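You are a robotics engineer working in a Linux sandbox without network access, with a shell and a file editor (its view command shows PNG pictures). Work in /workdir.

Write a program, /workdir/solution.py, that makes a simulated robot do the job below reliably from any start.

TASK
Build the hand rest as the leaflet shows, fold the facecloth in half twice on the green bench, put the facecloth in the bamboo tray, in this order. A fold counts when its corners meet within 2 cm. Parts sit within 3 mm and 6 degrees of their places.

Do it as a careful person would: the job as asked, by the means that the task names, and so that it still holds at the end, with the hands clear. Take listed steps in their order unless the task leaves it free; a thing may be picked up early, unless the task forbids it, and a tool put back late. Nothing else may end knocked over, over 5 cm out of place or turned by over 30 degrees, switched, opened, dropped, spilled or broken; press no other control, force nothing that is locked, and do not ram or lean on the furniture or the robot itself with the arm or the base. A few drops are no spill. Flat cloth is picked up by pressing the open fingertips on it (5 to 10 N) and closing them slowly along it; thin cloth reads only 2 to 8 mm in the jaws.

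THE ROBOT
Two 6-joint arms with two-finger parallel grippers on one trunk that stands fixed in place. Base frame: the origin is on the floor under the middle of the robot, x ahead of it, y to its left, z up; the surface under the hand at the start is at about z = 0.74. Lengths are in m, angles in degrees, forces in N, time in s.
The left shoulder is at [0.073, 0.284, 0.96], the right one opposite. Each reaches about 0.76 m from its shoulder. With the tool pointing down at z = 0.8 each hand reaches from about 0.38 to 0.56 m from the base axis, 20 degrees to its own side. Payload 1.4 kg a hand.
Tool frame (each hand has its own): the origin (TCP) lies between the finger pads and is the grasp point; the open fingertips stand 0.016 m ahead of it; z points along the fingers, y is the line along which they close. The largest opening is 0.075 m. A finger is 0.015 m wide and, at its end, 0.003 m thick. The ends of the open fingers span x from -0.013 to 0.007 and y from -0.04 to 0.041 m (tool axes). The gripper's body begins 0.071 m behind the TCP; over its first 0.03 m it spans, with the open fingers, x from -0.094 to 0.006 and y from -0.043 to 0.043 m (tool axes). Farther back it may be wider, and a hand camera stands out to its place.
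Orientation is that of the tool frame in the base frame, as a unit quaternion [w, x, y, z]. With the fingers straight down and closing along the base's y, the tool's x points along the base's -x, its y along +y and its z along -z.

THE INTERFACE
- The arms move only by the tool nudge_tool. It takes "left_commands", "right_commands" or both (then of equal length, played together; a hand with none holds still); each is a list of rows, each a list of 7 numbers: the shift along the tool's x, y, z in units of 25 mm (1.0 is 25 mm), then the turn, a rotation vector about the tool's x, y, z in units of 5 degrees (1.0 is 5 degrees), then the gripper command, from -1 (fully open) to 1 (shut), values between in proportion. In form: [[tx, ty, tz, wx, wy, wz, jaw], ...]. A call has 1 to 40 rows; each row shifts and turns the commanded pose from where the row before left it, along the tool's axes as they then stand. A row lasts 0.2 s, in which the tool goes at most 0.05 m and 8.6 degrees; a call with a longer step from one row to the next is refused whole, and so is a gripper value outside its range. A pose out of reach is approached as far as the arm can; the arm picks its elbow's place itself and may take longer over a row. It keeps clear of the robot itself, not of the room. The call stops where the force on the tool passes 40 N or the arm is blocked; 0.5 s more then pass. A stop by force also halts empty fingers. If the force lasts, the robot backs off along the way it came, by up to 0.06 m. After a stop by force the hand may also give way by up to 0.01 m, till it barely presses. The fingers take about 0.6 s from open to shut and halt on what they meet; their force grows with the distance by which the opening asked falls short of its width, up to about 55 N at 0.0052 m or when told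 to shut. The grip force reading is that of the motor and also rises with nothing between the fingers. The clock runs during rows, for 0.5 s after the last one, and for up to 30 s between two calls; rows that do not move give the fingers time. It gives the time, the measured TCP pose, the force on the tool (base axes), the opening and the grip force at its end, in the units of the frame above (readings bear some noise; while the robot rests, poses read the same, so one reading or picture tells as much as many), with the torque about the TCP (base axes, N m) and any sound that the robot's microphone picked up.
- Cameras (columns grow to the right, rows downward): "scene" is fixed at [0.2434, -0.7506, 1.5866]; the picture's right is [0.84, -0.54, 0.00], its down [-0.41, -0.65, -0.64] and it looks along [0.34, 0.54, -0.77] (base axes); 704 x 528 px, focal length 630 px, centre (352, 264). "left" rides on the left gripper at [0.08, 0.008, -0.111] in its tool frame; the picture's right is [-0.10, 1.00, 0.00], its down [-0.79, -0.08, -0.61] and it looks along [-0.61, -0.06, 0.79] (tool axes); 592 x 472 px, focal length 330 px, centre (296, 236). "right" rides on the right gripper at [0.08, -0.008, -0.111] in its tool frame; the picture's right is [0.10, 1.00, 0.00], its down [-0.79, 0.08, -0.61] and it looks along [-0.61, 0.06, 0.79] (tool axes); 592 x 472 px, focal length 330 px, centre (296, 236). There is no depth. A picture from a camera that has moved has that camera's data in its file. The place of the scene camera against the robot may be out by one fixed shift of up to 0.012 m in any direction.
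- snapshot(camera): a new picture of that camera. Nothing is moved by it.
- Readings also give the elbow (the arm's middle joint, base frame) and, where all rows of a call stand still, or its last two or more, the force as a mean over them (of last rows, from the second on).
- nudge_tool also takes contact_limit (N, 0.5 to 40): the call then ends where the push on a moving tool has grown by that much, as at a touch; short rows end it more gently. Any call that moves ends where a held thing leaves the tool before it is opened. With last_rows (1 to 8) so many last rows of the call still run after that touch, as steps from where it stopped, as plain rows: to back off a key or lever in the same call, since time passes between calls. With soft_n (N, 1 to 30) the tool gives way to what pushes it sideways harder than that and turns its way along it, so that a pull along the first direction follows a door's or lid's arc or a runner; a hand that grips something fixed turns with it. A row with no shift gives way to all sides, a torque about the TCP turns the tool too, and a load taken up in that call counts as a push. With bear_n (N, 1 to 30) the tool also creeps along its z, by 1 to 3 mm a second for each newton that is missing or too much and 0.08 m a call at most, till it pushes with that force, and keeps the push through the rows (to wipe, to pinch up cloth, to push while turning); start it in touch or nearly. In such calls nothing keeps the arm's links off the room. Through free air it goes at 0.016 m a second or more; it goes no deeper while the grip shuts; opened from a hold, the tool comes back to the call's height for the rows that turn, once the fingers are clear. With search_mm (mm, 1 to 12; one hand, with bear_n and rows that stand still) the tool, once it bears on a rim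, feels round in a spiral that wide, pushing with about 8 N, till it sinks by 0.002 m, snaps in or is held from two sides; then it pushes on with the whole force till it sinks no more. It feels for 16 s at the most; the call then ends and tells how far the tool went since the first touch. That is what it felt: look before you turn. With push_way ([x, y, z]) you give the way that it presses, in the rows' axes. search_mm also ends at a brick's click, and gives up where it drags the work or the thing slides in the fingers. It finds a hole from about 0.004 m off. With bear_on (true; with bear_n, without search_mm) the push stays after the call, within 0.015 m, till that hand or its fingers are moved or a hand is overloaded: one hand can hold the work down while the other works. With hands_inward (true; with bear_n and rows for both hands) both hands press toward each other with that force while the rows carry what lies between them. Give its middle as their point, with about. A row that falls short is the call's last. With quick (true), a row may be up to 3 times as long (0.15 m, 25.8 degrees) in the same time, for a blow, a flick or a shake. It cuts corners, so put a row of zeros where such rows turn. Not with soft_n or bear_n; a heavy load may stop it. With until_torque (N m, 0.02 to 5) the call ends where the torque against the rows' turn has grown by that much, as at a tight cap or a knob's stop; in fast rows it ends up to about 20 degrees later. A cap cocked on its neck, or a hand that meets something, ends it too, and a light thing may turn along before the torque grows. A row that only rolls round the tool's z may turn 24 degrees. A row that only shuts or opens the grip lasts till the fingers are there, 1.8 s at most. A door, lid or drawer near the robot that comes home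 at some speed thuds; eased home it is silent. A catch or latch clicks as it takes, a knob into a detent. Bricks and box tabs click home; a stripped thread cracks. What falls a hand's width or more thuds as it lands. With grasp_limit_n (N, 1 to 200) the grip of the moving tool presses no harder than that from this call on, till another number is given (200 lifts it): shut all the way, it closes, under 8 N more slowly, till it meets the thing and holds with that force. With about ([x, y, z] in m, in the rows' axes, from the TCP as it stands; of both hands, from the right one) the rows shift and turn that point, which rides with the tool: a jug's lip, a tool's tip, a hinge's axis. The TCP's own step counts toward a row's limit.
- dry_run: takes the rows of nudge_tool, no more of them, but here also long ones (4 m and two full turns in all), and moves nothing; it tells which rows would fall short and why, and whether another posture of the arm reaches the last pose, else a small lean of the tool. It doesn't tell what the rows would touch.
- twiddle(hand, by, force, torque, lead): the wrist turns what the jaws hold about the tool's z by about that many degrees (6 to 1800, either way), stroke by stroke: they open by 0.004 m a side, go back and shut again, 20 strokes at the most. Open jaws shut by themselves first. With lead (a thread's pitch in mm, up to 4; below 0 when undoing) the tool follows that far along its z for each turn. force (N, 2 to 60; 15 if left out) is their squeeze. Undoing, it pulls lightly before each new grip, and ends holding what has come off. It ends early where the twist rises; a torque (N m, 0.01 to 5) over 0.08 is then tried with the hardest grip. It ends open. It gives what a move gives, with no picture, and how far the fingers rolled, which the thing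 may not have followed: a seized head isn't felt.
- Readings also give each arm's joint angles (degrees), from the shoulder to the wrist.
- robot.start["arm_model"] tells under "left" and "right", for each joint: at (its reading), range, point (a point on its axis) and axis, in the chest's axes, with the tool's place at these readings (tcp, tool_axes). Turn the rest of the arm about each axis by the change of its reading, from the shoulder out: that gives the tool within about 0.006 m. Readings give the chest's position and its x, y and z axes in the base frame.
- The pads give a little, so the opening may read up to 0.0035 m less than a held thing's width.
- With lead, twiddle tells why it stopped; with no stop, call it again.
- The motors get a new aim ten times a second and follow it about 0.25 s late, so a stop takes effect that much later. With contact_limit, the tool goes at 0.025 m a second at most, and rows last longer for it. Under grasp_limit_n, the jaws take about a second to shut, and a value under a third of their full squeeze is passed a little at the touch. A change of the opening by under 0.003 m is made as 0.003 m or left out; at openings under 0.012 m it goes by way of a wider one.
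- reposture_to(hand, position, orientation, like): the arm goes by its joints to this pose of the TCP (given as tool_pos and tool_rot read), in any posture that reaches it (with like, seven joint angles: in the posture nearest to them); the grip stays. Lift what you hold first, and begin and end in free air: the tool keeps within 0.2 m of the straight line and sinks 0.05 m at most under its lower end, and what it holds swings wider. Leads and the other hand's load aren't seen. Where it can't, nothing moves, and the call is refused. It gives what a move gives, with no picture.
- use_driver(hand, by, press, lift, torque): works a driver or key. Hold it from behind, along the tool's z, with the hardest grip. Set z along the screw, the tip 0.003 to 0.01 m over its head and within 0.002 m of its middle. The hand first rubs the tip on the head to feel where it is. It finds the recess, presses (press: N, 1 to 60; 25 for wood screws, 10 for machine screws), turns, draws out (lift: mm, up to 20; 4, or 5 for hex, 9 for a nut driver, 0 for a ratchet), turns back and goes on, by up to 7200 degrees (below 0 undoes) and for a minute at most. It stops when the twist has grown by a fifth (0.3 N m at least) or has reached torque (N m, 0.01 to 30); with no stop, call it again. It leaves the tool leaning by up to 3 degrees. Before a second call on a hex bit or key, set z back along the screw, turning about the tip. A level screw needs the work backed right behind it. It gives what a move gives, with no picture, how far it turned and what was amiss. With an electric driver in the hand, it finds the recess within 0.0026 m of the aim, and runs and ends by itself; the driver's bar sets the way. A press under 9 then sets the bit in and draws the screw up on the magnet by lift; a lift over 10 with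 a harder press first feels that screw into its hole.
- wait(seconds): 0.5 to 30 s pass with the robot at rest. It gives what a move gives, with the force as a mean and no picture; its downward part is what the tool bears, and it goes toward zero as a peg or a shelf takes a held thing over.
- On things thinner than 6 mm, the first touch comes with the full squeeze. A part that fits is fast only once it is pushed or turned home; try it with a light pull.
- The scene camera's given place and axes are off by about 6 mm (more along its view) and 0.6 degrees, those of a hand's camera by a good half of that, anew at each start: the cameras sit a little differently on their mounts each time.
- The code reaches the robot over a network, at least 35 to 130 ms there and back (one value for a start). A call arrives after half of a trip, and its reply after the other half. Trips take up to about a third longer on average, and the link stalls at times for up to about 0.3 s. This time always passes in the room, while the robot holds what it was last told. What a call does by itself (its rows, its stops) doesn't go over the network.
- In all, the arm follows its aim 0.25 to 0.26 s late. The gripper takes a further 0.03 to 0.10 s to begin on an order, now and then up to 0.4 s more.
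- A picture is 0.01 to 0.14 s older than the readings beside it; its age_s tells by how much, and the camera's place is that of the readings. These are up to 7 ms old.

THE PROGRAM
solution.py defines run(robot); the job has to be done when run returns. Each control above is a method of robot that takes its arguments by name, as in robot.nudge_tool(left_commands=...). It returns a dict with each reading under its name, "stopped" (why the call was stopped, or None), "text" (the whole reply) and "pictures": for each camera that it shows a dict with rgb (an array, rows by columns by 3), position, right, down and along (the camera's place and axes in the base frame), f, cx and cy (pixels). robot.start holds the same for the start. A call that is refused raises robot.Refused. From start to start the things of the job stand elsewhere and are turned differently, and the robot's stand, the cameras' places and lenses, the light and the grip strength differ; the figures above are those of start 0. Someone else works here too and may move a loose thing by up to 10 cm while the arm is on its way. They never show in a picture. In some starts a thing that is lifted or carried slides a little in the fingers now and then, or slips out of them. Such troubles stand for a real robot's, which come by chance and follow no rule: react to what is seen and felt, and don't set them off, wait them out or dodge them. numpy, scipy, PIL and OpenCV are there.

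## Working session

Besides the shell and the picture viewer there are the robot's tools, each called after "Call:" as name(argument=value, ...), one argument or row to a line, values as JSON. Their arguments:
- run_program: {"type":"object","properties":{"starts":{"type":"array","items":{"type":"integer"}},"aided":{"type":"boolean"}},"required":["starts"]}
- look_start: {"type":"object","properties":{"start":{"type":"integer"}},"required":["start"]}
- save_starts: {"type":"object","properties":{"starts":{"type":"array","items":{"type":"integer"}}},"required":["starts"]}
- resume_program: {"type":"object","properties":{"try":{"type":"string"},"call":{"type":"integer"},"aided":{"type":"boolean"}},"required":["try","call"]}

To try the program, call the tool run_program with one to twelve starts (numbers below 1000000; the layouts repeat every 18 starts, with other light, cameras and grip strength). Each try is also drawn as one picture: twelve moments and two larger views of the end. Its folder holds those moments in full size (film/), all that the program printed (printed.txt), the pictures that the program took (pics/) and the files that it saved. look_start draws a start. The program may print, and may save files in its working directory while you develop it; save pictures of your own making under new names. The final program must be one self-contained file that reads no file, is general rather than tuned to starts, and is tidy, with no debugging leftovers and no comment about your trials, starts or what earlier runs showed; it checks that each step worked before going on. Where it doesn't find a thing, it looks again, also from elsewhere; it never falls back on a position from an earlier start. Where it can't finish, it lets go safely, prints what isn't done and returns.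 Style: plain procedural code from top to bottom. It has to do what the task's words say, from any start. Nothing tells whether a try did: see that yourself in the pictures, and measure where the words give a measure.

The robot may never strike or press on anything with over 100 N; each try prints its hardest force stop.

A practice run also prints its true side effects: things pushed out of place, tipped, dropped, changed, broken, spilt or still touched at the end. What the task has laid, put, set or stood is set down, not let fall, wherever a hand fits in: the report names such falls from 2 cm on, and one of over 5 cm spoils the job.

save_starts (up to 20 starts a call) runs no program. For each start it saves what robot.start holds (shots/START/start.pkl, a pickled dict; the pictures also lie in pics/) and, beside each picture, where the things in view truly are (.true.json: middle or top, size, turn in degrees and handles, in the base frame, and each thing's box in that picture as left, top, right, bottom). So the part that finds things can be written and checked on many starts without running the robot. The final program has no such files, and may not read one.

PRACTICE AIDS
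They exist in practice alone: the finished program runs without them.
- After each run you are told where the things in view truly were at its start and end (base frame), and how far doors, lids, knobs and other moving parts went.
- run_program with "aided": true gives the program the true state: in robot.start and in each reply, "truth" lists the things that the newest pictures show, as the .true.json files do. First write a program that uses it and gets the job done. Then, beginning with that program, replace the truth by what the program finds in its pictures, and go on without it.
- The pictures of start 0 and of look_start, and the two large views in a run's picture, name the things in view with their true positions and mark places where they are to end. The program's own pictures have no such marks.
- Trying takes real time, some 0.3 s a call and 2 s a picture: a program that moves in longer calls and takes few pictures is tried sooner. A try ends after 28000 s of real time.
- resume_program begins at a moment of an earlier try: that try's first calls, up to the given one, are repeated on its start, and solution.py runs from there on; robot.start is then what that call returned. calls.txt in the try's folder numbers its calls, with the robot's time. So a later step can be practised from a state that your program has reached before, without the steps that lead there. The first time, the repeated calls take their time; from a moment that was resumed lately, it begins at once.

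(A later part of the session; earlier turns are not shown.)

```bash
cd /workdir; wc -l src/*.py; cat build.sh; cat src/k_job.py
```

```text
   253 src/a_base.py
   217 src/b_edges.py
    51 src/c_things.py
   124 src/d_calib.py
   177 src/e_find.py
   145 src/f_reach.py
   336 src/g_build.py
   174 src/h_cloth.py
   593 src/i_handle.py
   227 src/i_then_fold.py
   149 src/j_stow.py
   164 src/k_job.py
   112 src/z_dev.py
  2722 total
#!/bin/bash
# usage: build.sh exp/file.py  -> solution.py = library + dev helpers + experiment
cd /workdir
cat src/[a-y]_*.py src/z_dev.py "$1" > solution.py && python3 -c "import ast;ast.parse(open('solution.py').read())"
python3 exp/undefined.py solution.py


# ---------------------------------------------------------------- the job

STEPS = ["build the hand rest", "fold the facecloth twice", "put the facecloth in the tray"]
# The bounds that the cloth keeps in each state when its corners meet: its length along the open side, its width at the far end,
# the notches at the near and the far end of the open side, and the stagger of the upper layers, lengthwise and in all.
BOUNDS = dict(strip=[(0.304, 0.318), (0.141, 0.153), (0, 0.016), (0, 0.0145), (0.005, 1), (0, 0.0215)],
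              packet=[(0.151, 0.167), (0.142, 0.162), (0, 0.014), (0, 0.024), (0.005, 1), (0, 0.0205)],
              stowed=[(0.15, 0.175), (0.14, 0.168), (0, 0.022), (0, 0.025), (0.01, 1), (0, 0.0215)])
TOPS = dict(strip=0.007, packet=0.017, stowed=0.024)
# The time after which a cloth that lies in the well is not taken out again.
PATIENCE = 1250


def misfits(cloth, state):
    """By how much each measure of the cloth is out of bounds; the last two are those of the stagger, the others those of the outline."""
    corners = box_of(cloth, S["laid"]) if state == "stowed" else box_of(cloth)
    ahead, left = axes_of(corners)
    x, y = ((cloth["outline"] - corners[0]) @ axis for axis in (ahead, left))
    corner, outward = (corners[0], -ahead) if state == "strip" else (corners[1], ahead)
    shift = stagger(cloth["views"], frame(np.column_stack([outward, left, UP]), corner + TOPS[state] * UP))

    def span(along, across, first):
        slices = [along[np.abs(across - at) < 0.002] for at in first + np.arange(0, 0.031, 0.0025)]
        return np.mean([np.ptp(part) if len(part) else 0.0 for part in slices])
    notches = np.linalg.norm(cloth["outline"] - corners[:2, None], axis=2).min(1)
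    sizes = np.array([span(x, y, 0.018), span(y, x, x.max() - 0.055), *notches, shift[0], np.linalg.norm(shift)])
    low, high = np.transpose(BOUNDS[state])
    if abs(x.max() - low[0]) < 0.05: log('FIT', state, mm(sizes[:3]), mm(sizes[[3, 5]]), mm([x.max(), y.max()]), 'gap', mm(shift))  #dev
    return np.array([x.max() - high[0] - 0.005, y.max() - high[1] - 0.006, *np.maximum(low - sizes, sizes - high)])


def outline_error(cloth, state):
    return misfits(cloth, state)[:-2].max()


def meets(cloth, state):
    """Whether the cloth's corners meet. The leeway for errors of sight grows with the time spent on getting them to."""
    return misfits(cloth, state).max() < 0.002 * (S["now"]["t"] / PATIENCE) ** 4


def flatten(cloth):
    """Spread the cloth till it is ready to be folded: draw its corners out while that helps, then hang it and lay it out.
    One that will not spread is shaken out by a corner."""
    pulls, before = 0, 0.0
    for step in range(1, 31):
        cshow('state')  #dev
        corners = in_order(four_corners(cloth))
        flat, handy, growing = is_flat(cloth, corners), plan_pair(corners)[0] < 80, cloth["area"] > 1.03 * before
        before, pulls = cloth["area"], pulls + 1 + (not growing)
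        if S['now']['t'] > S.get('until', 1e9) + 100: break  #dev
        if flat and handy:
            return cloth
        if step > 2 and squares()[1].min() > 700:
            raise Unfinished("the bench has no free place that both hands reach")
        if step % 11 == 0 and cloth["area"] < 0.8 * SIDE ** 2:
            where, pulls, before = shake_out(HANDS[step % 2], cloth), 0, 0.0
        elif handy and np.linalg.norm(corners[0] - corners[3]) > np.clip(0.28 - 0.02 * pulls, 0.12, 0.21):
            where, pulls, before = hang_and_lay(corners), 0, 0.0
        elif growing and cloth["area"] < 0.9 * SIDE ** 2:
            where = stretch(cloth, corners)
        else:
            where = present(cloth, corners)
        cloth = survey(where)
    raise Unfinished("the facecloth would not lie flat")


def unfold(cloth):
    """Open a cloth that lies as a packet or as a strip."""
    for _ in range(3):
        before = cloth["area"]
        if outline_error(cloth, "packet") < 0.025:
            cloth = survey(reopen(fetch(cloth, peeling_cost, 90), 4))
        elif outline_error(cloth, "strip") < 0.03:
            cloth = survey(reopen(cloth, 2))
        cshow('undone')  #dev
        if cloth["area"] < 1.05 * before:
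            break
    return cloth


def fold_twice(cloth, folded):
    """Fold the cloth and check each fold; one whose corners do not meet is opened and made anew. folded: whether it has been before."""
    for attempt in range(8):
        if S['now']['t'] > S.get('until', 1e9): break  #dev
        cloth = survey(first_fold(flatten(unfold(cloth) if attempt or folded else cloth)))
        cshow('folded')  #dev
        for _ in range(3):
            if meets(cloth, "strip"):
                cloth = survey(second_fold(cloth))
                cshow('folded')  #dev
        if meets(cloth, "packet"):
            return cloth
    raise Unfinished("the folds did not come out right")


def put_in_tray(hand, cloth):
    """Stow the packet, trying anew while it lies unharmed beside the well; gives the cloth."""
    for _ in range(4):
        over_well = beyond(cloth["middle"], well(), WELL_SIZE) < 0
        cloth = survey(slip_in(hand, cloth) if over_well else stow(hand, cloth))
        cshow('stowed'); log('OUT', mm([beyond(cloth["outline"], well(), WELL_SIZE).max()]), mm(apply(inverse(well()), box_of(cloth).mean(0))), round(wrap(heading_of(axes_of(box_of(cloth))[0]) - heading_of(well()[:3, 0]), 90)), round(S['laid']))  #dev
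        if in_well(cloth) or outline_error(cloth, "stowed" if over_tray(cloth) else "packet") > 0.01:
            break
    return cloth


def fold_and_stow(to_do):
    """Fold the cloth and put it in the well; if its corners have parted on the way, take it out and begin again while there is time."""
    hand, cloth = nearest_hand(well()[:3, 3]), survey()
    for attempt in range(4):
        for _ in range(3 if attempt else 0):
            if over_tray(cloth):
                cloth = survey(take_back(hand, cloth))
                cshow('undone')  #dev
        to_do[:] = STEPS[1:]
        cloth = fold_twice(cloth, attempt > 0)
        to_do[:] = STEPS[2:]
        cloth = put_in_tray(hand, cloth)
        if in_well(cloth) and meets(cloth, "stowed"):
            return
        if S['now']['t'] > S.get('until', 1e9): break  #dev
        if in_well(cloth) and S["now"]["t"] > PATIENCE:
            break
    raise Unfinished("the facecloth lies in the well, but its corners seem to have parted" if in_well(cloth) else "the facecloth is not in the well")


def clear_hands():
    """Set down whatever is held and take both hands out of the way."""
    set_down([hand for hand in HANDS if S["jaw"][hand] == 0 and 0.001 < opening(hand) < 0.015])
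    for hand in HANDS:
        if S["jaw"][hand] == 0 and opening(hand) > 0.015:
            move(hand, shifted(S["aim"][hand], (BENCH_Z - tips(here(hand))[2]) * UP), speed=0.025, contact_limit=6)
            set_jaws(hand, min(opening(hand) + 0.014, MAX_OPENING), 3)
            rise(hand, 0.06)
        park(hand)


def run(robot):
    begin(robot)
    dev_begin(robot)  #dev
    start_filter(robot.start)
    S.update(loose=[], glimpsed=[], mistaken=[], built={}, bamboo={}, bench=0, cloth=None, laid=0.0)
    dev_group()  #dev
    to_do = list(STEPS)
    try:
        view = find_tray(robot.start)
        hand = view["hand"]
        note_parts(view)
        note_bench(chart(view))
        build_hand_rest(hand)
        to_do[:] = STEPS[1:]
        park(hand)
        meet_tray(other(hand))
        fold_and_stow(to_do)
        log('RECHECK'); park(other(hand)); inspect(hand, [3, 4]); log('STANDS', sorted(S['built']))  #dev
    except (Unfinished, robot.Refused) as reason:
        print("Not done: %s (%s)." % (", ".join(to_do), reason))
        log('FAILED', reason)  #dev
    except Exception:  #dev
        import traceback; log('FAILED', traceback.format_exc()[-700:])  #dev
    clear_hands()
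    cshow('end')  #dev
```

```bash
cd /workdir; cat src/e_find.py
```

```text
# ---------------------------------------------------------------- finding the tray and the parts

def tray_guesses(view, count=8, step=0.004):
    """Likely poses of the tray, by sliding its outline over the picture as seen from above."""
    grid, pixels, seen = top_view(view, BENCH_Z + TRAY_SIZE[2], (0.0, -0.85), (0.9, 0.85), step)
    flat = cv2.GaussianBlur(np.log(sample(view["smooth"], pixels)), (0, 0), 0.6)
    gx, gy = np.gradient(flat, axis=(0, 1))
    lines = ((gx + 1j * gy) ** 2).sum(2)
    lines *= ndimage.binary_erosion(seen, iterations=2) / (np.abs(lines) + 0.01)
    green = ramp(flat[..., 1] - flat[..., 0], 0, 0.08) * seen
    layers = [cv2.GaussianBlur(a.astype(np.float32), (0, 0), 1.2) for a in (lines.real, lines.imag, seen, green)]
    upper = TRAY_EDGES["facing"] == 0
    inside = np.array([[x, y, 0] for x in np.linspace(-0.1, 0.1, 7) for y in np.linspace(-0.125, 0.125, 7)])
    found = []
    for yaw in range(0, 360, 4):
        R = turn(UP, yaw)
        normals = (TRAY_EDGES["n"][upper] @ R.T @ [1, 1j, 0]) ** 2
        sums = []
        for layer, points, weights in zip(layers, [TRAY_EDGES["p"][upper]] * 3 + [inside], (normals.real, normals.imag, 1, 1)):
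            kernel = np.zeros((95, 95), np.float32)
            np.add.at(kernel, tuple(np.round((points @ R.T)[:, :2] / step + 47).astype(int).T), weights)
            sums.append(cv2.filter2D(layer, -1, kernel, borderType=cv2.BORDER_CONSTANT))
        score = (sums[0] + sums[1] - 3 * sums[3]) / (sums[2] + 120)
        at = np.unravel_index(score.argmax(), score.shape)
        found.append((score[at], yaw, grid[at] - UP * TRAY_SIZE[2] / 2))
    guesses = []
    for _, yaw, p in sorted(found, key=lambda f: -f[0]):
        if all(abs(wrap(yaw - a)) > 6 or np.linalg.norm(p - b) > 0.015 for a, b in guesses):
            guesses.append((yaw, p))
    return [frame(turn(UP, yaw), p) for yaw, p in guesses[:count]]


def search_tray(view):
    """The best fit of the tray anywhere in a picture whose camera's place is only roughly known."""
    doubt = spread(0.01, 0.01, 0.012, 3.5, 3.5, 3.0)
    fits = [best_fit(view, TRAY_EDGES, guess, doubt, [(guess @ part["T"], np.add(SIZE[part["kind"]], 0.01)) for part in S["built"].values()], 3)
            for guess in tray_guesses(view)]
    return max(fits, key=lambda fit: fit["merit"])


def tints(pixels):
    """Redness, yellowness and brightness, as logarithms."""
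    r, g, b = np.moveaxis(np.log(pixels), -1, 0)
    return np.stack([r - g, g - b, g], -1)


def tints_at(view, spots):
    """The tints of those places on the tray that the picture shows."""
    spots = apply(tray(), spots)
    pixels = project(view, spots)
    seen = sample(view["free"], pixels, nearest=True) > 0
    for B, size in part_boxes():
        seen &= ~behind(view, spots, B, size)
    return tints(sample(view["smooth"], pixels))[seen]


def note_bamboo(view):
    """Keep the colour of the tray's deck, against which the parts' colours are judged.
    Where bright light has washed the red out of it, the well's floor tells how much is missing."""
    deck = tints_at(view, [[x, y, 0.011] for x in np.linspace(-0.1, 0.1, 21) for y in (0.082, 0.09, 0.13, 0.137)])
    floor = tints_at(view, [[*np.add(WELL_MIDDLE, (x, y)), WELL_FLOOR] for x in np.linspace(-0.09, 0.09, 15) for y in np.linspace(-0.09, 0.09, 15)])
    if min(len(deck), len(floor)) > 20:
        deck = np.median(deck, axis=0)
        deck[0] += max(np.median((floor - deck) @ [1, -0.65, 0]) - 0.045, 0)
        S["bamboo"][view["hand"]] = deck


def likeness(view, kind):
    """How much each pixel has the colour of this kind of part, from 0 to 1."""
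    if kind not in view:
        red, yellow, light = np.moveaxis(tints(view["smooth"]) - S["bamboo"][view["hand"]], -1, 0)
        brown = red - 0.65 * yellow
        view[kind] = dict(
            leg=ramp(yellow, 0.10, 0.25),
            bridge=ramp(brown, 0.07, 0.14) * ramp(brown, 0.5, 0.4) * ramp(light, 0.2, -0.1),
            cushion=ramp(yellow, -0.045, -0.125) * ramp(red, -0.34, -0.28) * ramp(brown, 0.22, 0.14) * ramp(light, -1.0, -0.6),
        )[kind].astype(np.float32)
    return view[kind]


def colour_match(view, kind, T, blockers):
    """By how much the part's colour is stronger within its outline than round it; 0 if little of it is in view."""
    points = silhouette(SURFACE[kind], apply(inverse(T), view["T"][:3, 3]))
    means = []
    for spots in (np.vstack([points["p"] * 0.4, points["p"] * 0.75]), points["p"] + 0.005 * points["n"]):
        spots = apply(T, spots)
        pixels = project(view, spots)
        seen = sample(view["free"], pixels, nearest=True) > 0
        for B, size in blockers:
            seen &= ~behind(view, spots, B, size)
        if seen.mean() < 0.25:
            return 0.0
        means.append(sample(likeness(view, kind), pixels[seen]).mean())
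    return float(means[0] - means[1])


def floor_under(p):
    """Height of what a part rests on here: the tray's well, its rim and deck, or the bench."""
    local = apply(inverse(tray()), p)[:2]
    if (np.abs(local - WELL_MIDDLE) < np.array(WELL_SIZE) / 2).all():
        return tray()[2, 3] + WELL_FLOOR
    return BENCH_Z + TRAY_SIZE[2] * (np.abs(local) < np.array(TRAY_SIZE[:2]) / 2).all()


def in_axes(R, doubt):
    """A covariance given in outer axes, in the axes of a part that is turned by R."""
    M = np.kron(np.eye(2), R.T)
    return M @ doubt @ M.T


def fit_part(view, kind, T, doubt, blockers):
    """Fit a part near T (doubt in the base's axes); its merit counts both outline and colour."""
    fit = best_fit(view, edges_of(kind), T, in_axes(T[:3, :3], doubt), blockers, 3, 0.92, (0, -0.8, 0.8, -1.6, 1.6))
    fit["colour"] = colour_match(view, kind, fit["T"], blockers)
    fit["good"] = fit["count"] >= 25 and fit["share"] > 0.45 and fit["colour"] > 0.35 and fit["share"] + fit["colour"] > 1.1
    fit["merit"] += fit["colour"]
    return fit


def paint_boxes(image, view, boxes, value):
    for B, size in boxes:
        corners = apply(B, np.array(np.meshgrid(*[(-s / 2, s / 2) for s in size])).reshape(3, -1).T)
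        if apply(inverse(view["T"]), corners)[:, 2].min() > 0.02:
            cv2.fillConvexPoly(image, cv2.convexHull(np.clip(project(view, corners), -3000, 3000).astype(np.int32)), value)


def find_parts(view, kind, blockers):
    """All loose parts of this kind in the picture, standing or lying."""
    like = likeness(view, kind) * view["free"]
    paint_boxes(like, view, blockers, 0)
    votes = (2 * like - 1) * view["free"]
    count, _, stats, middles = cv2.connectedComponentsWithStats(
        cv2.morphologyEx((like > 0.5).astype(np.uint8), cv2.MORPH_OPEN, np.ones((7, 7), np.uint8)))
    found = []
    for k in np.argsort(-stats[1:, 4])[:8] + 1:
        spot = on_plane(view, middles[k], BENCH_Z + 0.02)
        area = stats[k, 4] * (np.linalg.norm(spot - view["T"][:3, 3]) / view["f"]) ** 2
        if np.linalg.norm(spot - tray()[:3, 3]) > 0.33 or spot[0] < 0.17 or not 0.1 < area / (max(SIZE[kind]) * SIZE[kind][1]) < 5:
            continue
        fits = []
        for R0 in (np.eye(3), turn([0, 1, 0] if kind == "leg" else [1, 0, 0], 90)):
            height = np.abs(R0[2]) @ SIZE[kind] / 2
            options = [best_cover(view, votes, kind, turn(UP, yaw) @ R0, height, middles[k])
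                       for yaw in (range(0, 180, 10) if kind != "leg" or R0[2, 2] < 0.5 else [0])]
            T = max(options, key=lambda option: option[0])[1]
            fits.append(fit_part(view, kind, T, spread(0.005, 0.005, 0.001, 0.5, 0.5, 6), blockers))
            fits[-1]["merit"] += 0.25 * R0[2, 2]
        found.append(max(fits, key=lambda fit: fit["merit"]))
        found[-1]["merit"] += 0.4 * (floor_under(found[-1]["T"][:3, 3]) > BENCH_Z)
        log('   cand', kind, [(round(f['share'], 2), round(f['colour'], 2), f['count'], mm(apply(inverse(tray()), f['T'][:3, 3])).tolist()) for f in fits]) if S.get('verbose') else 0  #dev
    kept = []
    for fit in sorted(found, key=lambda fit: -fit["merit"]):
        if fit["good"] and fit["share"] + fit["colour"] > 1.25 and all(np.linalg.norm(fit["T"][:3, 3] - T[:3, 3]) > max(SIZE[kind]) * 0.4 for T in kept):
            kept.append(fit["T"])
    return kept


def best_cover(view, votes, kind, R, height, pixel):
    """Slide a part's outline over the votes near a pixel; gives the votes that it gathers at best, and its pose."""
    def resting(at):
        return frame(R, on_plane(view, at, floor_under(on_plane(view, at, BENCH_Z + 0.015 + height)) + height))
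    coloured = SURFACE[kind][(SURFACE[kind] @ R[2] > 0) | (kind != "cushion")]
    hull = cv2.convexHull((project(view, apply(resting(pixel), coloured)) - pixel).astype(np.float32) / 2)
    reach = int(min(np.abs(hull).max(), 150)) + 2
    shape = np.zeros((2 * reach + 1, 2 * reach + 1), np.float32)
    cv2.fillConvexPoly(shape, np.round(hull + reach).astype(np.int32), 1)
    near = np.arange(-int(1.6 * reach), int(1.6 * reach) + 1) * 2.0
    sums = cv2.matchTemplate(sample(votes, np.stack(np.meshgrid(near, near), -1) + pixel, nearest=True), shape, cv2.TM_CCORR)
    _, most, _, at = cv2.minMaxLoc(sums)
    return most, resting(pixel + near[np.array(at) + reach])


def part_boxes(but=None):
    """Pose and size of each known part that is not in a hand."""
    return [(tray() @ part["T"], SIZE[part["kind"]]) for part in S["loose"] + list(S["built"].values()) if part is not but]
```

```bash
cd /workdir; cat src/g_build.py
```

```text
# ---------------------------------------------------------------- the hand rest

GRIP_HEIGHT = dict(leg=0.010, bridge=0.0025, cushion=0.0045)
BRIDGE = 2


def locate_tray(hand, guesses, load=None):
    """Look where the tray is thought to be, and round about, till all of it is seen; calibrate the hand on it."""
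    spots = list(guesses) + [np.array([x, y * np.sign(S["arm"][hand]["base"][1]), BENCH_Z])
                             for x, y in ((0.42, 0.3), (0.42, 0.05), (0.35, 0.5), (0.55, 0.2))]
    for _ in range(8):
        if not spots:
            break
        travel(hand, vantage(hand, spots.pop(0), 0.40), load, MAX_OPENING if load is None else None)
        view = look(hand)
        fit = search_tray(view)
        log('locate', hand, fit['share'], fit['count'], fit['T'][:3, 3])  #dev
        if fit["share"] > 0.78 and fit["count"] > (250 if S["built"] else 330):
            moved = offset(tray(), fit["T"])
            if not S["bamboo"] or hand in S["bamboo"] or np.linalg.norm(moved[:2]) > 0.06 or abs(moved[5]) > 0.2:
                loosen(TRAY, np.eye(3), 0.0)
                S["x"][TRAY] = [*fit["T"][:2, 3], np.radians(heading_of(fit["T"][:3, 0]))]
            if see_tray(view, part_boxes(), fit["T"])["good"]:
                if hand not in S["bamboo"]:
                    note_bamboo(view)
                if hand in S["bamboo"]:
                    return view
        if fit["share"] > 0.7 and len(guesses) < 4:
            guesses = [*guesses, fit["T"][:3, 3]]
            spots.insert(0, fit["T"][:3, 3] + 0.03 * way(120 * len(guesses)))
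    raise Unfinished("the tray was not found")


def find_tray(start):
    """First finding of the tray, beginning with what the pictures at the start suggest."""
    views = [hand_view(hand, start["pictures"][hand]) for hand in HANDS] + [view_of(start["pictures"]["scene"])]
    fit = max((search_tray(view) for view in views), key=lambda fit: fit["merit"] + fit["count"] / 3000)
    hand = min(HANDS, key=lambda h: np.linalg.norm(fit["T"][:3, 3] - S["arm"][h]["base"]))
    park(other(hand))
    return locate_tray(hand, [fit["T"][:3, 3]])


def tray_view(hand, more=()):
    """A picture from where the hand is, set right by the tray; None if the tray is not where it was."""
    view = look(hand)
    fit = see_tray(view, part_boxes() + list(more))
    log('  tray', round(fit['share'], 2), fit['count'])  #dev
    return view if fit["good"] or fit["count"] < 60 else None


def overview(hand, swing=0.0, aside=(0, 0, 0), distance=0.36, more=()):
    if hand in S["bamboo"]:
        travel(hand, vantage(hand, tray()[:3, 3] + aside, distance, swing), width=MAX_OPENING)
        view = tray_view(hand, more)
        if view:
            return view
    return locate_tray(hand, [tray()[:3, 3]])


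def alike(a, b, within=0.012):
    return a["kind"] == b["kind"] and np.linalg.norm(a["T"][:3, 3] - b["T"][:3, 3]) < within


def on_tray(part):
    return bool((np.abs(part["T"][:2, 3]) < np.array(TRAY_SIZE[:2]) / 2).all())


def believable(part):
    """What looks like a part off the tray counts once it is seen from two sides; nothing counts that near looks have belied twice."""
    twice = any(alike(part, old, 0.008) and np.linalg.norm(part["eye"] - old["eye"]) > 0.06 for old in S["glimpsed"])
    S["glimpsed"].append(dict(part))
    return (on_tray(part) or twice) and sum(alike(part, gone) for gone in S["mistaken"]) < 2


def note_parts(view):
    """Bring the list of loose parts up to date with a picture."""
    built = [(tray() @ part["T"], SIZE[part["kind"]]) for part in S["built"].values()]
    for kind in SIZE:
        found = list(filter(believable, [dict(kind=kind, T=inverse(tray()) @ T, eye=view["T"][:3, 3]) for T in find_parts(view, kind, built)]))
        missed = [part for part in S["loose"] if part["kind"] == kind and not any(alike(part, new, 0.035) for new in found)]
        left = sum(seat[0] == kind for index, seat in enumerate(SEATS) if index not in S["built"])
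        S["loose"] = [part for part in S["loose"] if part["kind"] != kind] + sorted(found + missed, key=on_tray, reverse=True)[:left]
    log('  loose', [(p['kind'][0], mm(p['T'][:3, 3]).tolist(), round(float(p['T'][2, 2]), 1)) for p in S['loose']])  #dev


def loose_parts(hand, kind):
    """The known loose parts of this kind; while parts are missing, look for them from several sides."""
    looks = [(30, (0, 0, 0)), (-30, (0, 0, 0)), (35, 0.13 * way(-90)), (-35, 0.13 * way(90)), (0, 0.14 * way(180)), (0, 0.12 * way(0))]
    for count, (swing, aside) in enumerate(looks + [(None, None)]):
        parts = [part for part in S["loose"] if part["kind"] == kind]
        if parts and (count >= 2 or len(S["loose"]) + len(S["built"]) == len(SEATS)):
            return parts
        if swing is None:
            raise Unfinished("no loose %s was found" % kind)
        if count == 3:
            S["mistaken"].clear()
        note_parts(overview(hand, swing, aside))


def seat_pose(index):
    """Where a part is to sit; a cushion's place goes by the bridge as it was last seen."""
    kind, middle, _ = SEATS[index]
    if kind == "cushion" and BRIDGE in S["built"]:
        return tray() @ S["built"][BRIDGE]["T"] @ frame(np.eye(3), np.subtract(middle, SEATS[BRIDGE][1]))
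    return tray() @ frame(np.eye(3), middle)


def likes(kind, T):
    """The poses that look the same as T and leave the part's y axis level."""
    if kind != "leg":
        return [T @ frame(turn(UP, yaw), 0) for yaw in (0, 180)]
    axis = T[:3, 2] * np.sign(T[2, 2] or 1)
    if axis[2] > 0.9:
        return [frame(np.column_stack([np.cross(y, axis), y, axis]), T[:3, 3])
                for y in (unit(np.cross(axis, way(yaw))) for yaw in range(0, 360, 15))]
    return [frame(np.column_stack([np.cross(y, z), y, z]), T[:3, 3])
            for z in (axis, -axis) for y in (unit(np.cross(UP, axis)), unit(np.cross(axis, UP)))]


def grip_on(kind, pitch):
    """The tool's pose in the frame of a part that it holds."""
    T = down_pose([0, 0, GRIP_HEIGHT[kind] + 0.012 * (abs(pitch) > 45)], 0, pitch)
    return shifted(T, 0.002 * T[:3, 0] - (0.008 - 0.002 * (kind == "leg")) * T[:3, 2])


def jaws_for(kind):
    return min(SIZE[kind][1] + 0.022, MAX_OPENING)


def awkwardness(hand, T, width, boxes):
    """Cost of working at a pose: little reach or room left, a leaning tool, little of the tray in view."""
    lean = np.degrees(np.arccos(np.clip(-T[2, 2], -1, 1)))
    if lean > 66:
        return 1e4
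    reach = min(slack(hand, T, width), slack(hand, shifted(T, 0.05 * UP), width) + 2)
    if reach < -18:
        return 1e3 - reach
    room = clearance(apply(T, gripper_points(width)), boxes)
    c = apply(inverse(T @ S["mount"][hand]) @ tray(), TRAY_EDGES["p"][::6])
    u, v = (c[:, :2] / np.maximum(c[:, 2:], 0.01)).T
    seen = ((np.abs(u) < 0.88) & (v > -0.7) & (v < 0.4 * np.abs(u) - 0.1)).mean()
    return 15 * max(0, 9 - reach) + 3e4 * max(0, 0.002 - room) + lean / 2 + 0.05 * abs(joints(hand, T)[0][5]) + 40 * max(0, 0.4 - seen)


def plan_grip(hand, part, index):
    """The grip that best suits both taking the part and seating it: cost, the tool in the part's frame, the part."""
    kind, boxes, plans = part["kind"], obstacles(part), []
    T = tray() @ part["T"]
    for pitch in range(-25, 36, 5) if abs(T[2, 2]) > 0.9 else [-65, -60, -55, -50, 50, 55, 60, 65]:
        grip = grip_on(kind, pitch)
        put = min(awkwardness(hand, G @ grip, SIZE[kind][1] + 0.012, boxes) for G in likes(kind, seat_pose(index)))
        plans += [(put + awkwardness(hand, P @ grip, jaws_for(kind), boxes), inverse(T) @ P @ grip, part) for P in likes(kind, T)]
    return min(plans, key=lambda plan: plan[0])


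def follow_part(hand, part):
    """Look at a loose part from near by; False if it is no longer there."""
    view = tray_view(hand)
    if not view:
        return False
    doubt = spread(0.003, 0.003, 0.002, 2, 2, 3) if part.get("perched") else spread(0.004, 0.004, 0.0005, 0.3, 0.3, 3)
    fit = fit_part(view, part["kind"], tray() @ part["T"], doubt, part_boxes(part))
    log('  part', round(fit['share'], 2), fit['count'], round(fit['colour'], 2), mm(offset(tray() @ part['T'], fit['T'])), off_truth(part['kind'], fit['T']))  #dev
    if fit["good"]:
        part["T"] = inverse(tray()) @ fit["T"]
    else:
        S["mistaken"].append(part)
    return fit["good"]


def forget(part):
    S["loose"] = [known for known in S["loose"] if known is not part]


def holding(hand, kind):
    return SIZE[kind][1] - 0.009 < opening(hand) < SIZE[kind][1] + 0.004


def take_part(hand, part, grip):
    """Pick a part up; gives its pose in the tool's frame, or None if it was gone or is not held."""
    kind = part["kind"]
    goal = lambda height=0.0: shifted(tray() @ part["T"] @ grip, height * UP)
    travel(hand, goal(0.05), width=jaws_for(kind))
    there = follow_part(hand, part)
    if there:
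        correct(hand, goal(0.03))
        there = not correct(hand, goal())["stopped"]
        settle(hand, goal(), 0.002)
        there = there and follow_part(hand, part)
    forget(part)
    if there:
        settle(hand, goal(), 0.003)
        held = inverse(here(hand)) @ tray() @ part["T"]
        squared = Rotation.from_rotvec(np.cross(held[:3, :3] @ grip[:3, 1], [0, 1, 0])).as_matrix()
        set_jaws(hand, 0.0, 4)
        show('closed', hand)  #dev
        if holding(hand, kind):
            return frame(squared @ held[:3, :3], held[:3, 3] * [1, 0, 1])
        set_jaws(hand, jaws_for(kind), 3)
    go(hand, shifted(here(hand), 0.06 * UP), speed=0.1)
    return None


def in_hand(view, kind, held):
    """How the part lies in the fingers, and whether it has slid from where it was held."""
    tool, T = view["tool"], view["tool"] @ held
    edges = edges_of(kind, min(1.0, (opening(view["hand"]) + 0.0013) / SIZE[kind][1]))
    near = fit_edges(view, edges, T, in_axes(held[:3, :3], spread(0.001, 0.001, 0.001, 0.5, 0.7, 0.5)), scales=SCALES[2:])
    far = best_fit(view, edges, T, in_axes(held[:3, :3], spread(0.007, 0.001, 0.007, 0.5, 8, 0.5)), (), 8, 0.95, (-0.5, 0.5, -1, 1))
    worth = [fit["share"] + colour_match(view, kind, fit["T"], []) for fit in (near, far)]
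    slid = near["share"] < 0.65 and far["share"] > 0.7 and (worth[1] > worth[0] + 0.25 or far["share"] > max(0.93, near["share"] + 0.4))
    log('  hand', [(round(f['share'], 2), f['count'], round(w, 2), mm(np.kron(np.eye(2), held[:3, :3]) @ offset(T, f['T']))[[0, 2, 4]].tolist()) for f, w in zip((near, far), worth)], 'SLID' * int(slid), off_truth(kind, (far if slid else near)['T']))  #dev
    return inverse(tool) @ (far if slid else near)["T"], slid or np.linalg.norm(offset(T, near["T"])[:3]) > 0.0025


def see_bridge(view, blockers):
    """Bring the seated bridge's pose up to date, for it has some play on its legs."""
    bridge, seat = S["built"][BRIDGE], seat_pose(BRIDGE)
    fit = best_fit(view, edges_of("bridge"), tray() @ bridge["T"], spread(0.001, 0.001, 0.0005, 0.2, 0.2, 0.4), blockers + part_boxes(bridge))
    log('  bridge', round(fit['share'], 2), fit['count'], mm(offset(seat, fit['T'])), off_truth('bridge', fit['T']))  #dev
    if fit["share"] > 0.6 and fit["count"] > 30 and np.linalg.norm(offset(seat, fit["T"])[:3]) < 0.005:
        bridge["T"] = inverse(tray()) @ fit["T"]


def seat_part(hand, index, held):
    """Carry the part to its place and sink it in; True if it was felt to go home, None if it left the fingers on the way."""
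    kind, _, depth = SEATS[index]
    if held[2, 2] > 0:
        held = held @ frame(turn([1, 0, 0], 180), 0)
    spin = inverse(seat_pose(index)) @ min(likes(kind, seat_pose(index)), key=lambda G: awkwardness(
        hand, G @ inverse(held), SIZE[kind][1] + 0.012, obstacles()))
    taken = held
    goal = lambda gap: shifted(seat_pose(index) @ spin @ inverse(held), (depth + gap) * UP)
    travel(hand, goal(0.016), apply(held, SURFACE[kind][::3]), speed=0.13)
    for attempt in range(4):
        for gap in (0.011, 0.007, 0.004):
            if not holding(hand, kind):
                return None
            view = tray_view(hand, [(here(hand) @ held, SIZE[kind])])
            if not view:
                view = locate_tray(hand, [tray()[:3, 3]], apply(held, SURFACE[kind][::3]))
                travel(hand, goal(0.016), apply(held, SURFACE[kind][::3]), speed=0.13)
                continue
            held, slid = in_hand(view, kind, taken)
            taken = held if slid else taken
            if kind == "cushion":
                see_bridge(view, [(view["tool"] @ held, SIZE[kind])])
            correct(hand, goal(gap))
        for _ in range(4):
            if np.linalg.norm((here(hand) @ held)[:2, 3] - seat_pose(index)[:2, 3]) > 0.0007:
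                correct(hand, goal(0.003))
        log('  over', mm(offset(seat_pose(index) @ spin, here(hand) @ held)))  #dev
        if np.linalg.norm((here(hand) @ held)[:2, 3] - seat_pose(index)[:2, 3]) > 0.004 and attempt < 3:
            continue
        if attempt % 2 == 0:
            move(hand, shifted(S["aim"][hand], -(depth + 0.022) * UP), speed=0.03)
        else:
            play({hand: [S["aim"][hand]] * 5}, bear_n=12, search_mm=4, push_way=list(map(float, -pose(hand)[2, :3])))
        high = (here(hand) @ held)[2, 3] - seat_pose(index)[2, 3]
        show('pressed', hand); log('  high', round(high * 1000, 1), mm(offset(seat_pose(index) @ spin, here(hand) @ held)))  #dev
        ease_off(hand)
        show('eased', hand)  #dev
        if high < max(0.25 * depth, 0.002) or attempt == 3:
            return bool(high < max(0.25 * depth, 0.002))
        rise(hand, depth + 0.012 - high)


def misfit(view, index):
    """By how much the part's outline lies off its place in the picture (None if little of it is seen), and its pose."""
    kind, seat = SEATS[index][0], seat_pose(index)
    others = [(shifted(B, -0.0015 * UP), size) for B, size in part_boxes() if np.linalg.norm(B[:3, 3] - seat[:3, 3]) > 0.01]
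    others += [(tray() @ frame(np.eye(3), TRAY_BOXES[0][0]), TRAY_BOXES[0][1])]
    fit = fit_part(view, kind, seat, spread(0.003, 0.003, 0.003, 2.5, 2.5, 2), others)
    X, u, across, _ = seen_edges(view, edges_of(kind), fit["T"], others)
    if len(X) < 30:
        return None, fit["T"]
    shift = ((u - project(view, apply(seat @ inverse(fit["T"]), X))) * across).sum(1)
    off = np.percentile(np.abs(shift) * np.linalg.norm(X - view["T"][:3, 3], axis=1) / view["f"], 90)
    log('  sits', index, round(fit['share'], 2), fit['count'], round(fit['colour'], 2), mm(offset(seat, fit['T'])), 'off', round(off * 1000, 1), in_tray(kind))  #dev
    return off if fit["share"] > 0.6 and (fit["colour"] > 0.2 or fit["share"] > 0.8) else np.inf, fit["T"]


def inspect(hand, indices):
    """Look at these parts from the side of the rest; one that two pictures show out of place counts as loose again."""
    seat = seat_pose(BRIDGE)
    swing = wrap(heading_of(seat[:3, 1]) - heading_of(seat[:3, 3] - S["arm"][hand]["base"]), 180)
    swing = float(np.clip(swing, -45, 45))
    doubted = {index: [] for index in indices}
    for turned in (swing, 0.4 * swing - 25 * np.sign(swing or 1), 0.7 * swing):
        view = overview(hand, turned, 0.8 * (seat[:3, 3] - tray()[:3, 3]), 0.28)
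        if max(S["built"]) > BRIDGE:
            see_bridge(view, [])
        for index in list(doubted):
            off, T = misfit(view, index)
            if off is not None:
                doubted[index].append((off, T))
                if off < (0.0036 if S["built"][index]["home"] else 0.0017):
                    del doubted[index]
        if all(len(sightings) >= 2 for sightings in doubted.values()):
            break
    for index, sightings in doubted.items():
        if sightings:
            off, T = min(sightings, key=lambda sighting: sighting[0])
            part = S["built"].pop(index)
            if np.isfinite(off):
                S["loose"].append(dict(part, T=inverse(tray()) @ T, perched=True))
    return view


def build_hand_rest(hand):
    for _ in range(14):
        missing = [index for index in range(len(SEATS)) if index not in S["built"]]
        if not missing:
            return
        index, kind = missing[0], SEATS[missing[0]][0]
        parts = loose_parts(hand, kind)
        parts = [part for part in parts if part.get("perched")] or parts
        cost, grip, part = min((plan_grip(hand, part, index) for part in parts), key=lambda plan: plan[0])
        log('=====', index, kind, hand, round(cost), mm(part['T'][:3, 3]), 'lean', np.degrees(np.arccos(min(1, -grip[2, 2]))).round())  #dev
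        if cost > 1000:
            forget(part)
            continue
        held = take_part(hand, part, grip)
        if held is not None:
            home = seat_part(hand, index, held)
            set_jaws(hand, SIZE[kind][1] + 0.014, 3)
            rise(hand, 0.05)
            if home is not None:
                S["built"][index] = dict(kind=kind, T=inverse(tray()) @ seat_pose(index), home=home)
                loosen(TRAY, np.diag([0.001, 0.001, 0.007]) ** 2)
                inspect(hand, [k for k in S["built"] if SEATS[k][0] == kind])
        if index not in S["built"] and not any(part.get("perched") for part in S["loose"]):
            note_parts(overview(hand))
    raise Unfinished("the hand rest is not complete")
```

```bash
cd /workdir; ls runs/070_start220 | head -30; head -c 3500 runs/070_start220/log.txt; echo; cat dev.py | head -60
```

```text
calls.pkl
calls.txt
film
film.png
log.txt
pics
printed.txt
snap_001_right_locate_tray.pkl
snap_002_right_tray_view.pkl
snap_003_right_tray_view.pkl
snap_004_right_tray_view.pkl
snap_005_right_tray_view.pkl
snap_006_right_tray_view.pkl
snap_007_right_tray_view.pkl
snap_008_right_tray_view.pkl
snap_009_right_tray_view.pkl
snap_010_right_tray_view.pkl
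snap_011_right_tray_view.pkl
snap_012_right_tray_view.pkl
snap_013_right_tray_view.pkl
snap_014_right_tray_view.pkl
snap_015_right_tray_view.pkl
snap_016_right_tray_view.pkl
snap_017_right_tray_view.pkl
snap_018_right_tray_view.pkl
snap_019_right_tray_view.pkl
snap_020_right_tray_view.pkl
snap_021_right_tray_view.pkl
snap_022_right_tray_view.pkl
snap_023_right_tray_view.pkl
[  10.7] locate right 0.8948162794113159 356 [ 0.3614 -0.2327  0.7564]
[  10.7]   loose [('l', [69.4, 62.0, 7.5], 0.0), ('b', [0.1, 25.4, 5.8], 1.0), ('c', [-55.1, -51.7, 7.5], 1.0)]
[  16.2]   tray 0.94 327
[  16.2]   loose [('l', [70.2, 61.6, 7.2], -0.0), ('b', [-0.3, 24.3, 6.5], 1.0), ('c', [-55.9, -50.7, 7.4], 1.0)]
[  20.7]   tray 0.89 342
[  20.7]   loose [('l', [51.6, 62.3, 7.6], 0.0), ('b', [-0.2, 24.9, 6.9], 1.0), ('c', [-55.0, -51.9, 7.3], 1.0)]
[  20.7] ===== 0 leg right 431 [51.6 62.3  7.6] lean 130.0
[  25.2]   tray 0.74 139
[  25.2]   part 0.73 62 -0.01 [-0.  -0.2  2.5  0.5  0.  -0. ] err [ 14.  178.8 -23.4]
[  29.9]   tray 0.9 337
[  29.9]   loose [('b', [-0.1, 24.3, 6.5], 1.0), ('c', [-55.9, -51.8, 7.6], 1.0)]
[  33.7]   tray 0.88 348
[  33.7]   loose [('l', [69.3, 62.2, 7.2], 0.0), ('b', [-0.2, 24.4, 6.7], 1.0), ('c', [-55.9, -50.6, 7.5], 1.0)]
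[  38.2]   tray 0.9 343
[  38.2]   loose [('l', [60.5, 62.3, 7.5], 0.0), ('b', [-0.2, 24.8, 6.9], 1.0), ('c', [-56.1, -51.8, 7.7], 1.0)]
[  38.2] ===== 0 leg right 428 [60.5 62.3  7.5] lean 130.0
[  42.8]   tray 0.81 132
[  42.8]   part 0.77 62 -0.08 [-0.1 -0.2 -0.4  1.1 -0.1  0. ] err [ 20.1 178.8 -23.4]
[  47.7]   tray 0.89 336
[  47.7]   loose [('l', [70.5, 61.0, 7.5], -0.0), ('b', [-0.0, 24.2, 6.7], 1.0), ('c', [-55.0, -51.7, 7.4], 1.0)]
[  51.2]   tray 0.93 326
[  51.2]   loose [('l', [70.1, 61.9, 7.2], -0.0), ('b', [-0.3, 24.4, 6.4], 1.0), ('c', [-55.9, -50.8, 7.3], 1.0)]
[  55.6]   tray 0.89 343
[  55.6]   loose [('l', [70.1, 61.9, 7.2], -0.0), ('b', [-0.2, 24.8, 7.0], 1.0), ('c', [-55.1, -52.0, 7.5], 1.0)]
[  55.6] ===== 0 leg right 419 [70.1 61.9  7.2] lean 130.0
[  60.2]   tray 0.86 130
[  60.2]   part 0.77 63 -0.12 [ 0.2  0.3 -4.3  0.   0.   0. ] err [ 25.7 179.  -24.1]
[  64.9]   tray 0.89 340
[  64.9]   loose [('b', [-0.0, 24.3, 6.7], 1.0), ('c', [-55.6, -51.7, 7.7], 1.0)]
[  68.6]   tray 0.95 348
[  68.6]   loose [('b', [-0.3, 24.4, 6.4], 1.0), ('c', [-55.7, -50.9, 7.1], 1.0)]
[  73.0]   tray 0.88 351
[  73.0]   loose [('b', [-0.2, 24.8, 7.0], 1.0), ('c', [-55.1, -52.1, 7.5], 1.0)]
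[  76.8]   tray 0.82 367
[  76.8]   loose [('b', [0.6, 23.7, 5.9], 1.0), ('c', [58.3, -49.6, 8.0], 1.0), ('c', [-55.3, -52.0, 8.0], 1.0)]
[  81.2]   tray 0.86 307
[  81.2]   loose [('b', [-0.3, 24.8, 6.6], 1.0), ('c', [58.3, -49.6, 8.0], 1.0), ('c', [-55.3, -52.0, 8.0], 1.0)]
[  84.7]   tray 0.85 409
[  84.7]   loose [('l', [69.1, 62.4, 7.2], -0.0), ('b', [-0.2, 24.8, 6.0], 1.0), ('c', [58.3, -49.6, 8.0], 1.0), ('c', [-55.3, -52.0, 8.0], 1.0)]
[  84.7] ===== 0 leg right 420 [69.1 62.4  7.2] lean 130.0
[  89.6]   tray 0.9 107
[  89.6]   part 0.79 63 -0.12 [ 0.2 -0.1 -3.7  0.1  0.   0. ] err [ 25.3 179.1 -24. ]
[  94.1]   tray 0.85 333
[  94.1]   loose [('b', [0.0, 24.0, 7.1], 1.0), ('c', [-54.8, -51.7, 7.7], 1.0), ('c', [58.3, -49.6, 8.0], 1.0)]
[  97.6]   tray 0.93 347
[  97.6]   loose [('l', [69.6, 62.1, 7.2], -0.0), ('b', [-0.2, 24.5, 6.5], 1.0), ('c', [-55.9, -50.7, 7.2], 1.0), ('c', [58.3, -49.6, 8.0], 1.0)]
[ 101.8]   tray 0.89 339
[ 101.8]   loose [('l', [69.6, 62.1, 7.2], -0.0), ('b', [-0.1, 24.7, 6.8], 1.0), ('c', [-56.1, -51.9, 7.9], 1.0), ('c', [58.3, -49.6, 8.0], 1.0)]
[ 101.8] ===== 0 leg right 418 [69.6 62.1  7.2] lean 130.0
[ 106.2]   tray 0.92 108
[ 106.2]   part 0.75 64 -0.07 [ 0.1  0.2 -4.6  0.1  0.   0. ] err [ 25.  179.1 -24. ]
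[ 111.0]   tray 0.89 336
[ 111.0]   loose [('b', [-0.0, 24.2, 6.8], 1.0), ('c', [-55.8, -51.7, 7.8], 1.0), ('c', [58.3, -49.6, 8.0], 1.0)]
[ 114
import glob, pickle, json, sys, os
src=''.join(open(f).read() for f in sorted(glob.glob('/workdir/src/[a-y]_*.py')))
exec(compile(src,'lib','exec'))
np.set_printoptions(precision=4, suppress=True, linewidth=200)
def load(f): return pickle.load(open(f,'rb'))
def start(s): return load(f'/workdir/shots/{s}/start.pkl')
class _R: pass
_r=_R(); _r.start=start(0); begin(_r); start_filter(_r.start)
def sheet(ims, path, cols=3, scale=1.0, labels=None):
    h=max(i.shape[0] for i in ims); w=max(i.shape[1] for i in ims)
    rows=(len(ims)+cols-1)//cols
    M=np.zeros((rows*h,cols*w,3),np.uint8)
    for k,i in enumerate(ims):
        if i.ndim==2: i=np.dstack([i]*3)
        M[(k//cols)*h:(k//cols)*h+i.shape[0],(k%cols)*w:(k%cols)*w+i.shape[1]]=i
        if labels: cv2.putText(M,str(labels[k]),((k%cols)*w+4,(k//cols)*h+int(14/scale)),cv2.FONT_HERSHEY_SIMPLEX,0.45/scale,(255,255,0),max(1,int(1/scale)))
    if scale!=1: M=cv2.resize(M,None,fx=scale,fy=scale,interpolation=cv2.INTER_AREA if scale<1 else cv2.INTER_CUBIC)
    cv2.imwrite(path,M[...,::-1])
def tframe(t): return frame(turn(UP,t['yaw']), t['centre'])
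def things(r,name): return [t for t in r['truth'] if t['name']==name and 'centre' in t]
def rview(r):
    S['now']=r['now']
    return view_of(r['pic']) if r['cam']=='scene' else hand_view(r['cam'],r['pic'])
def restart(s):
    st=start(s) if isinstance(s,int) else s
    _r.start=st; begin(_r); start_filter(st)
def draw(v, items, k=2, rows=None, mask=False):
    im=cv2.resize(v['rgb'],None,fx=k,fy=k,interpolation=cv2.INTER_CUBIC)
    if mask:
        cs,_=cv2.findContours(cv2.resize(v['free'],None,fx=k,fy=k,interpolation=cv2.INTER_NEAREST),cv2.RETR_LIST,cv2.CHAIN_APPROX_NONE); cv2.drawContours(im,cs,-1,(255,0,255),1)
    for it in items:
        X,u,a,b=seen_edges(v,it[0],it[1],it[2] if len(it)>2 else [])
        for q in u: cv2.circle(im,tuple(np.round(((q+0.5)*k-0.5)*16).astype(int)),int(16*max(1,k/2)),it[3] if len(it)>3 else (0,60,255),-1,cv2.LINE_AA,4)
    return im[:int(rows*k)] if rows else im
NAME={'brass leg':'leg','walnut bridge':'bridge','wrist cushion':'cushion'}
def calls(d):
    out=[]
    with open(d+'/calls.pkl','rb') as f:
        try:
            while True: out.append(pickle.load(f))
        except EOFError: return out
def recall(f):
    """restore the program's state at a snapshot and give the view"""
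    r=load(f); S['fingers seen']=dict(left=True,right=True); S.update(r['S']); S['truth']=r['truth']
    if isinstance(S.get('built'),list): S['built']=dict(enumerate(S['built']))
    return r,rview(r)
def log(*a): pass
def mm(x): return (np.array(x)*[1000,1000,1000,57.3,57.3,57.3][:len(x)]).round(1)
def in_tray(k): return []
def off_truth(*a): return ''
def show(*a): pass
S.update(loose=[],glimpsed=[],mistaken=[],built={},bamboo={})
```

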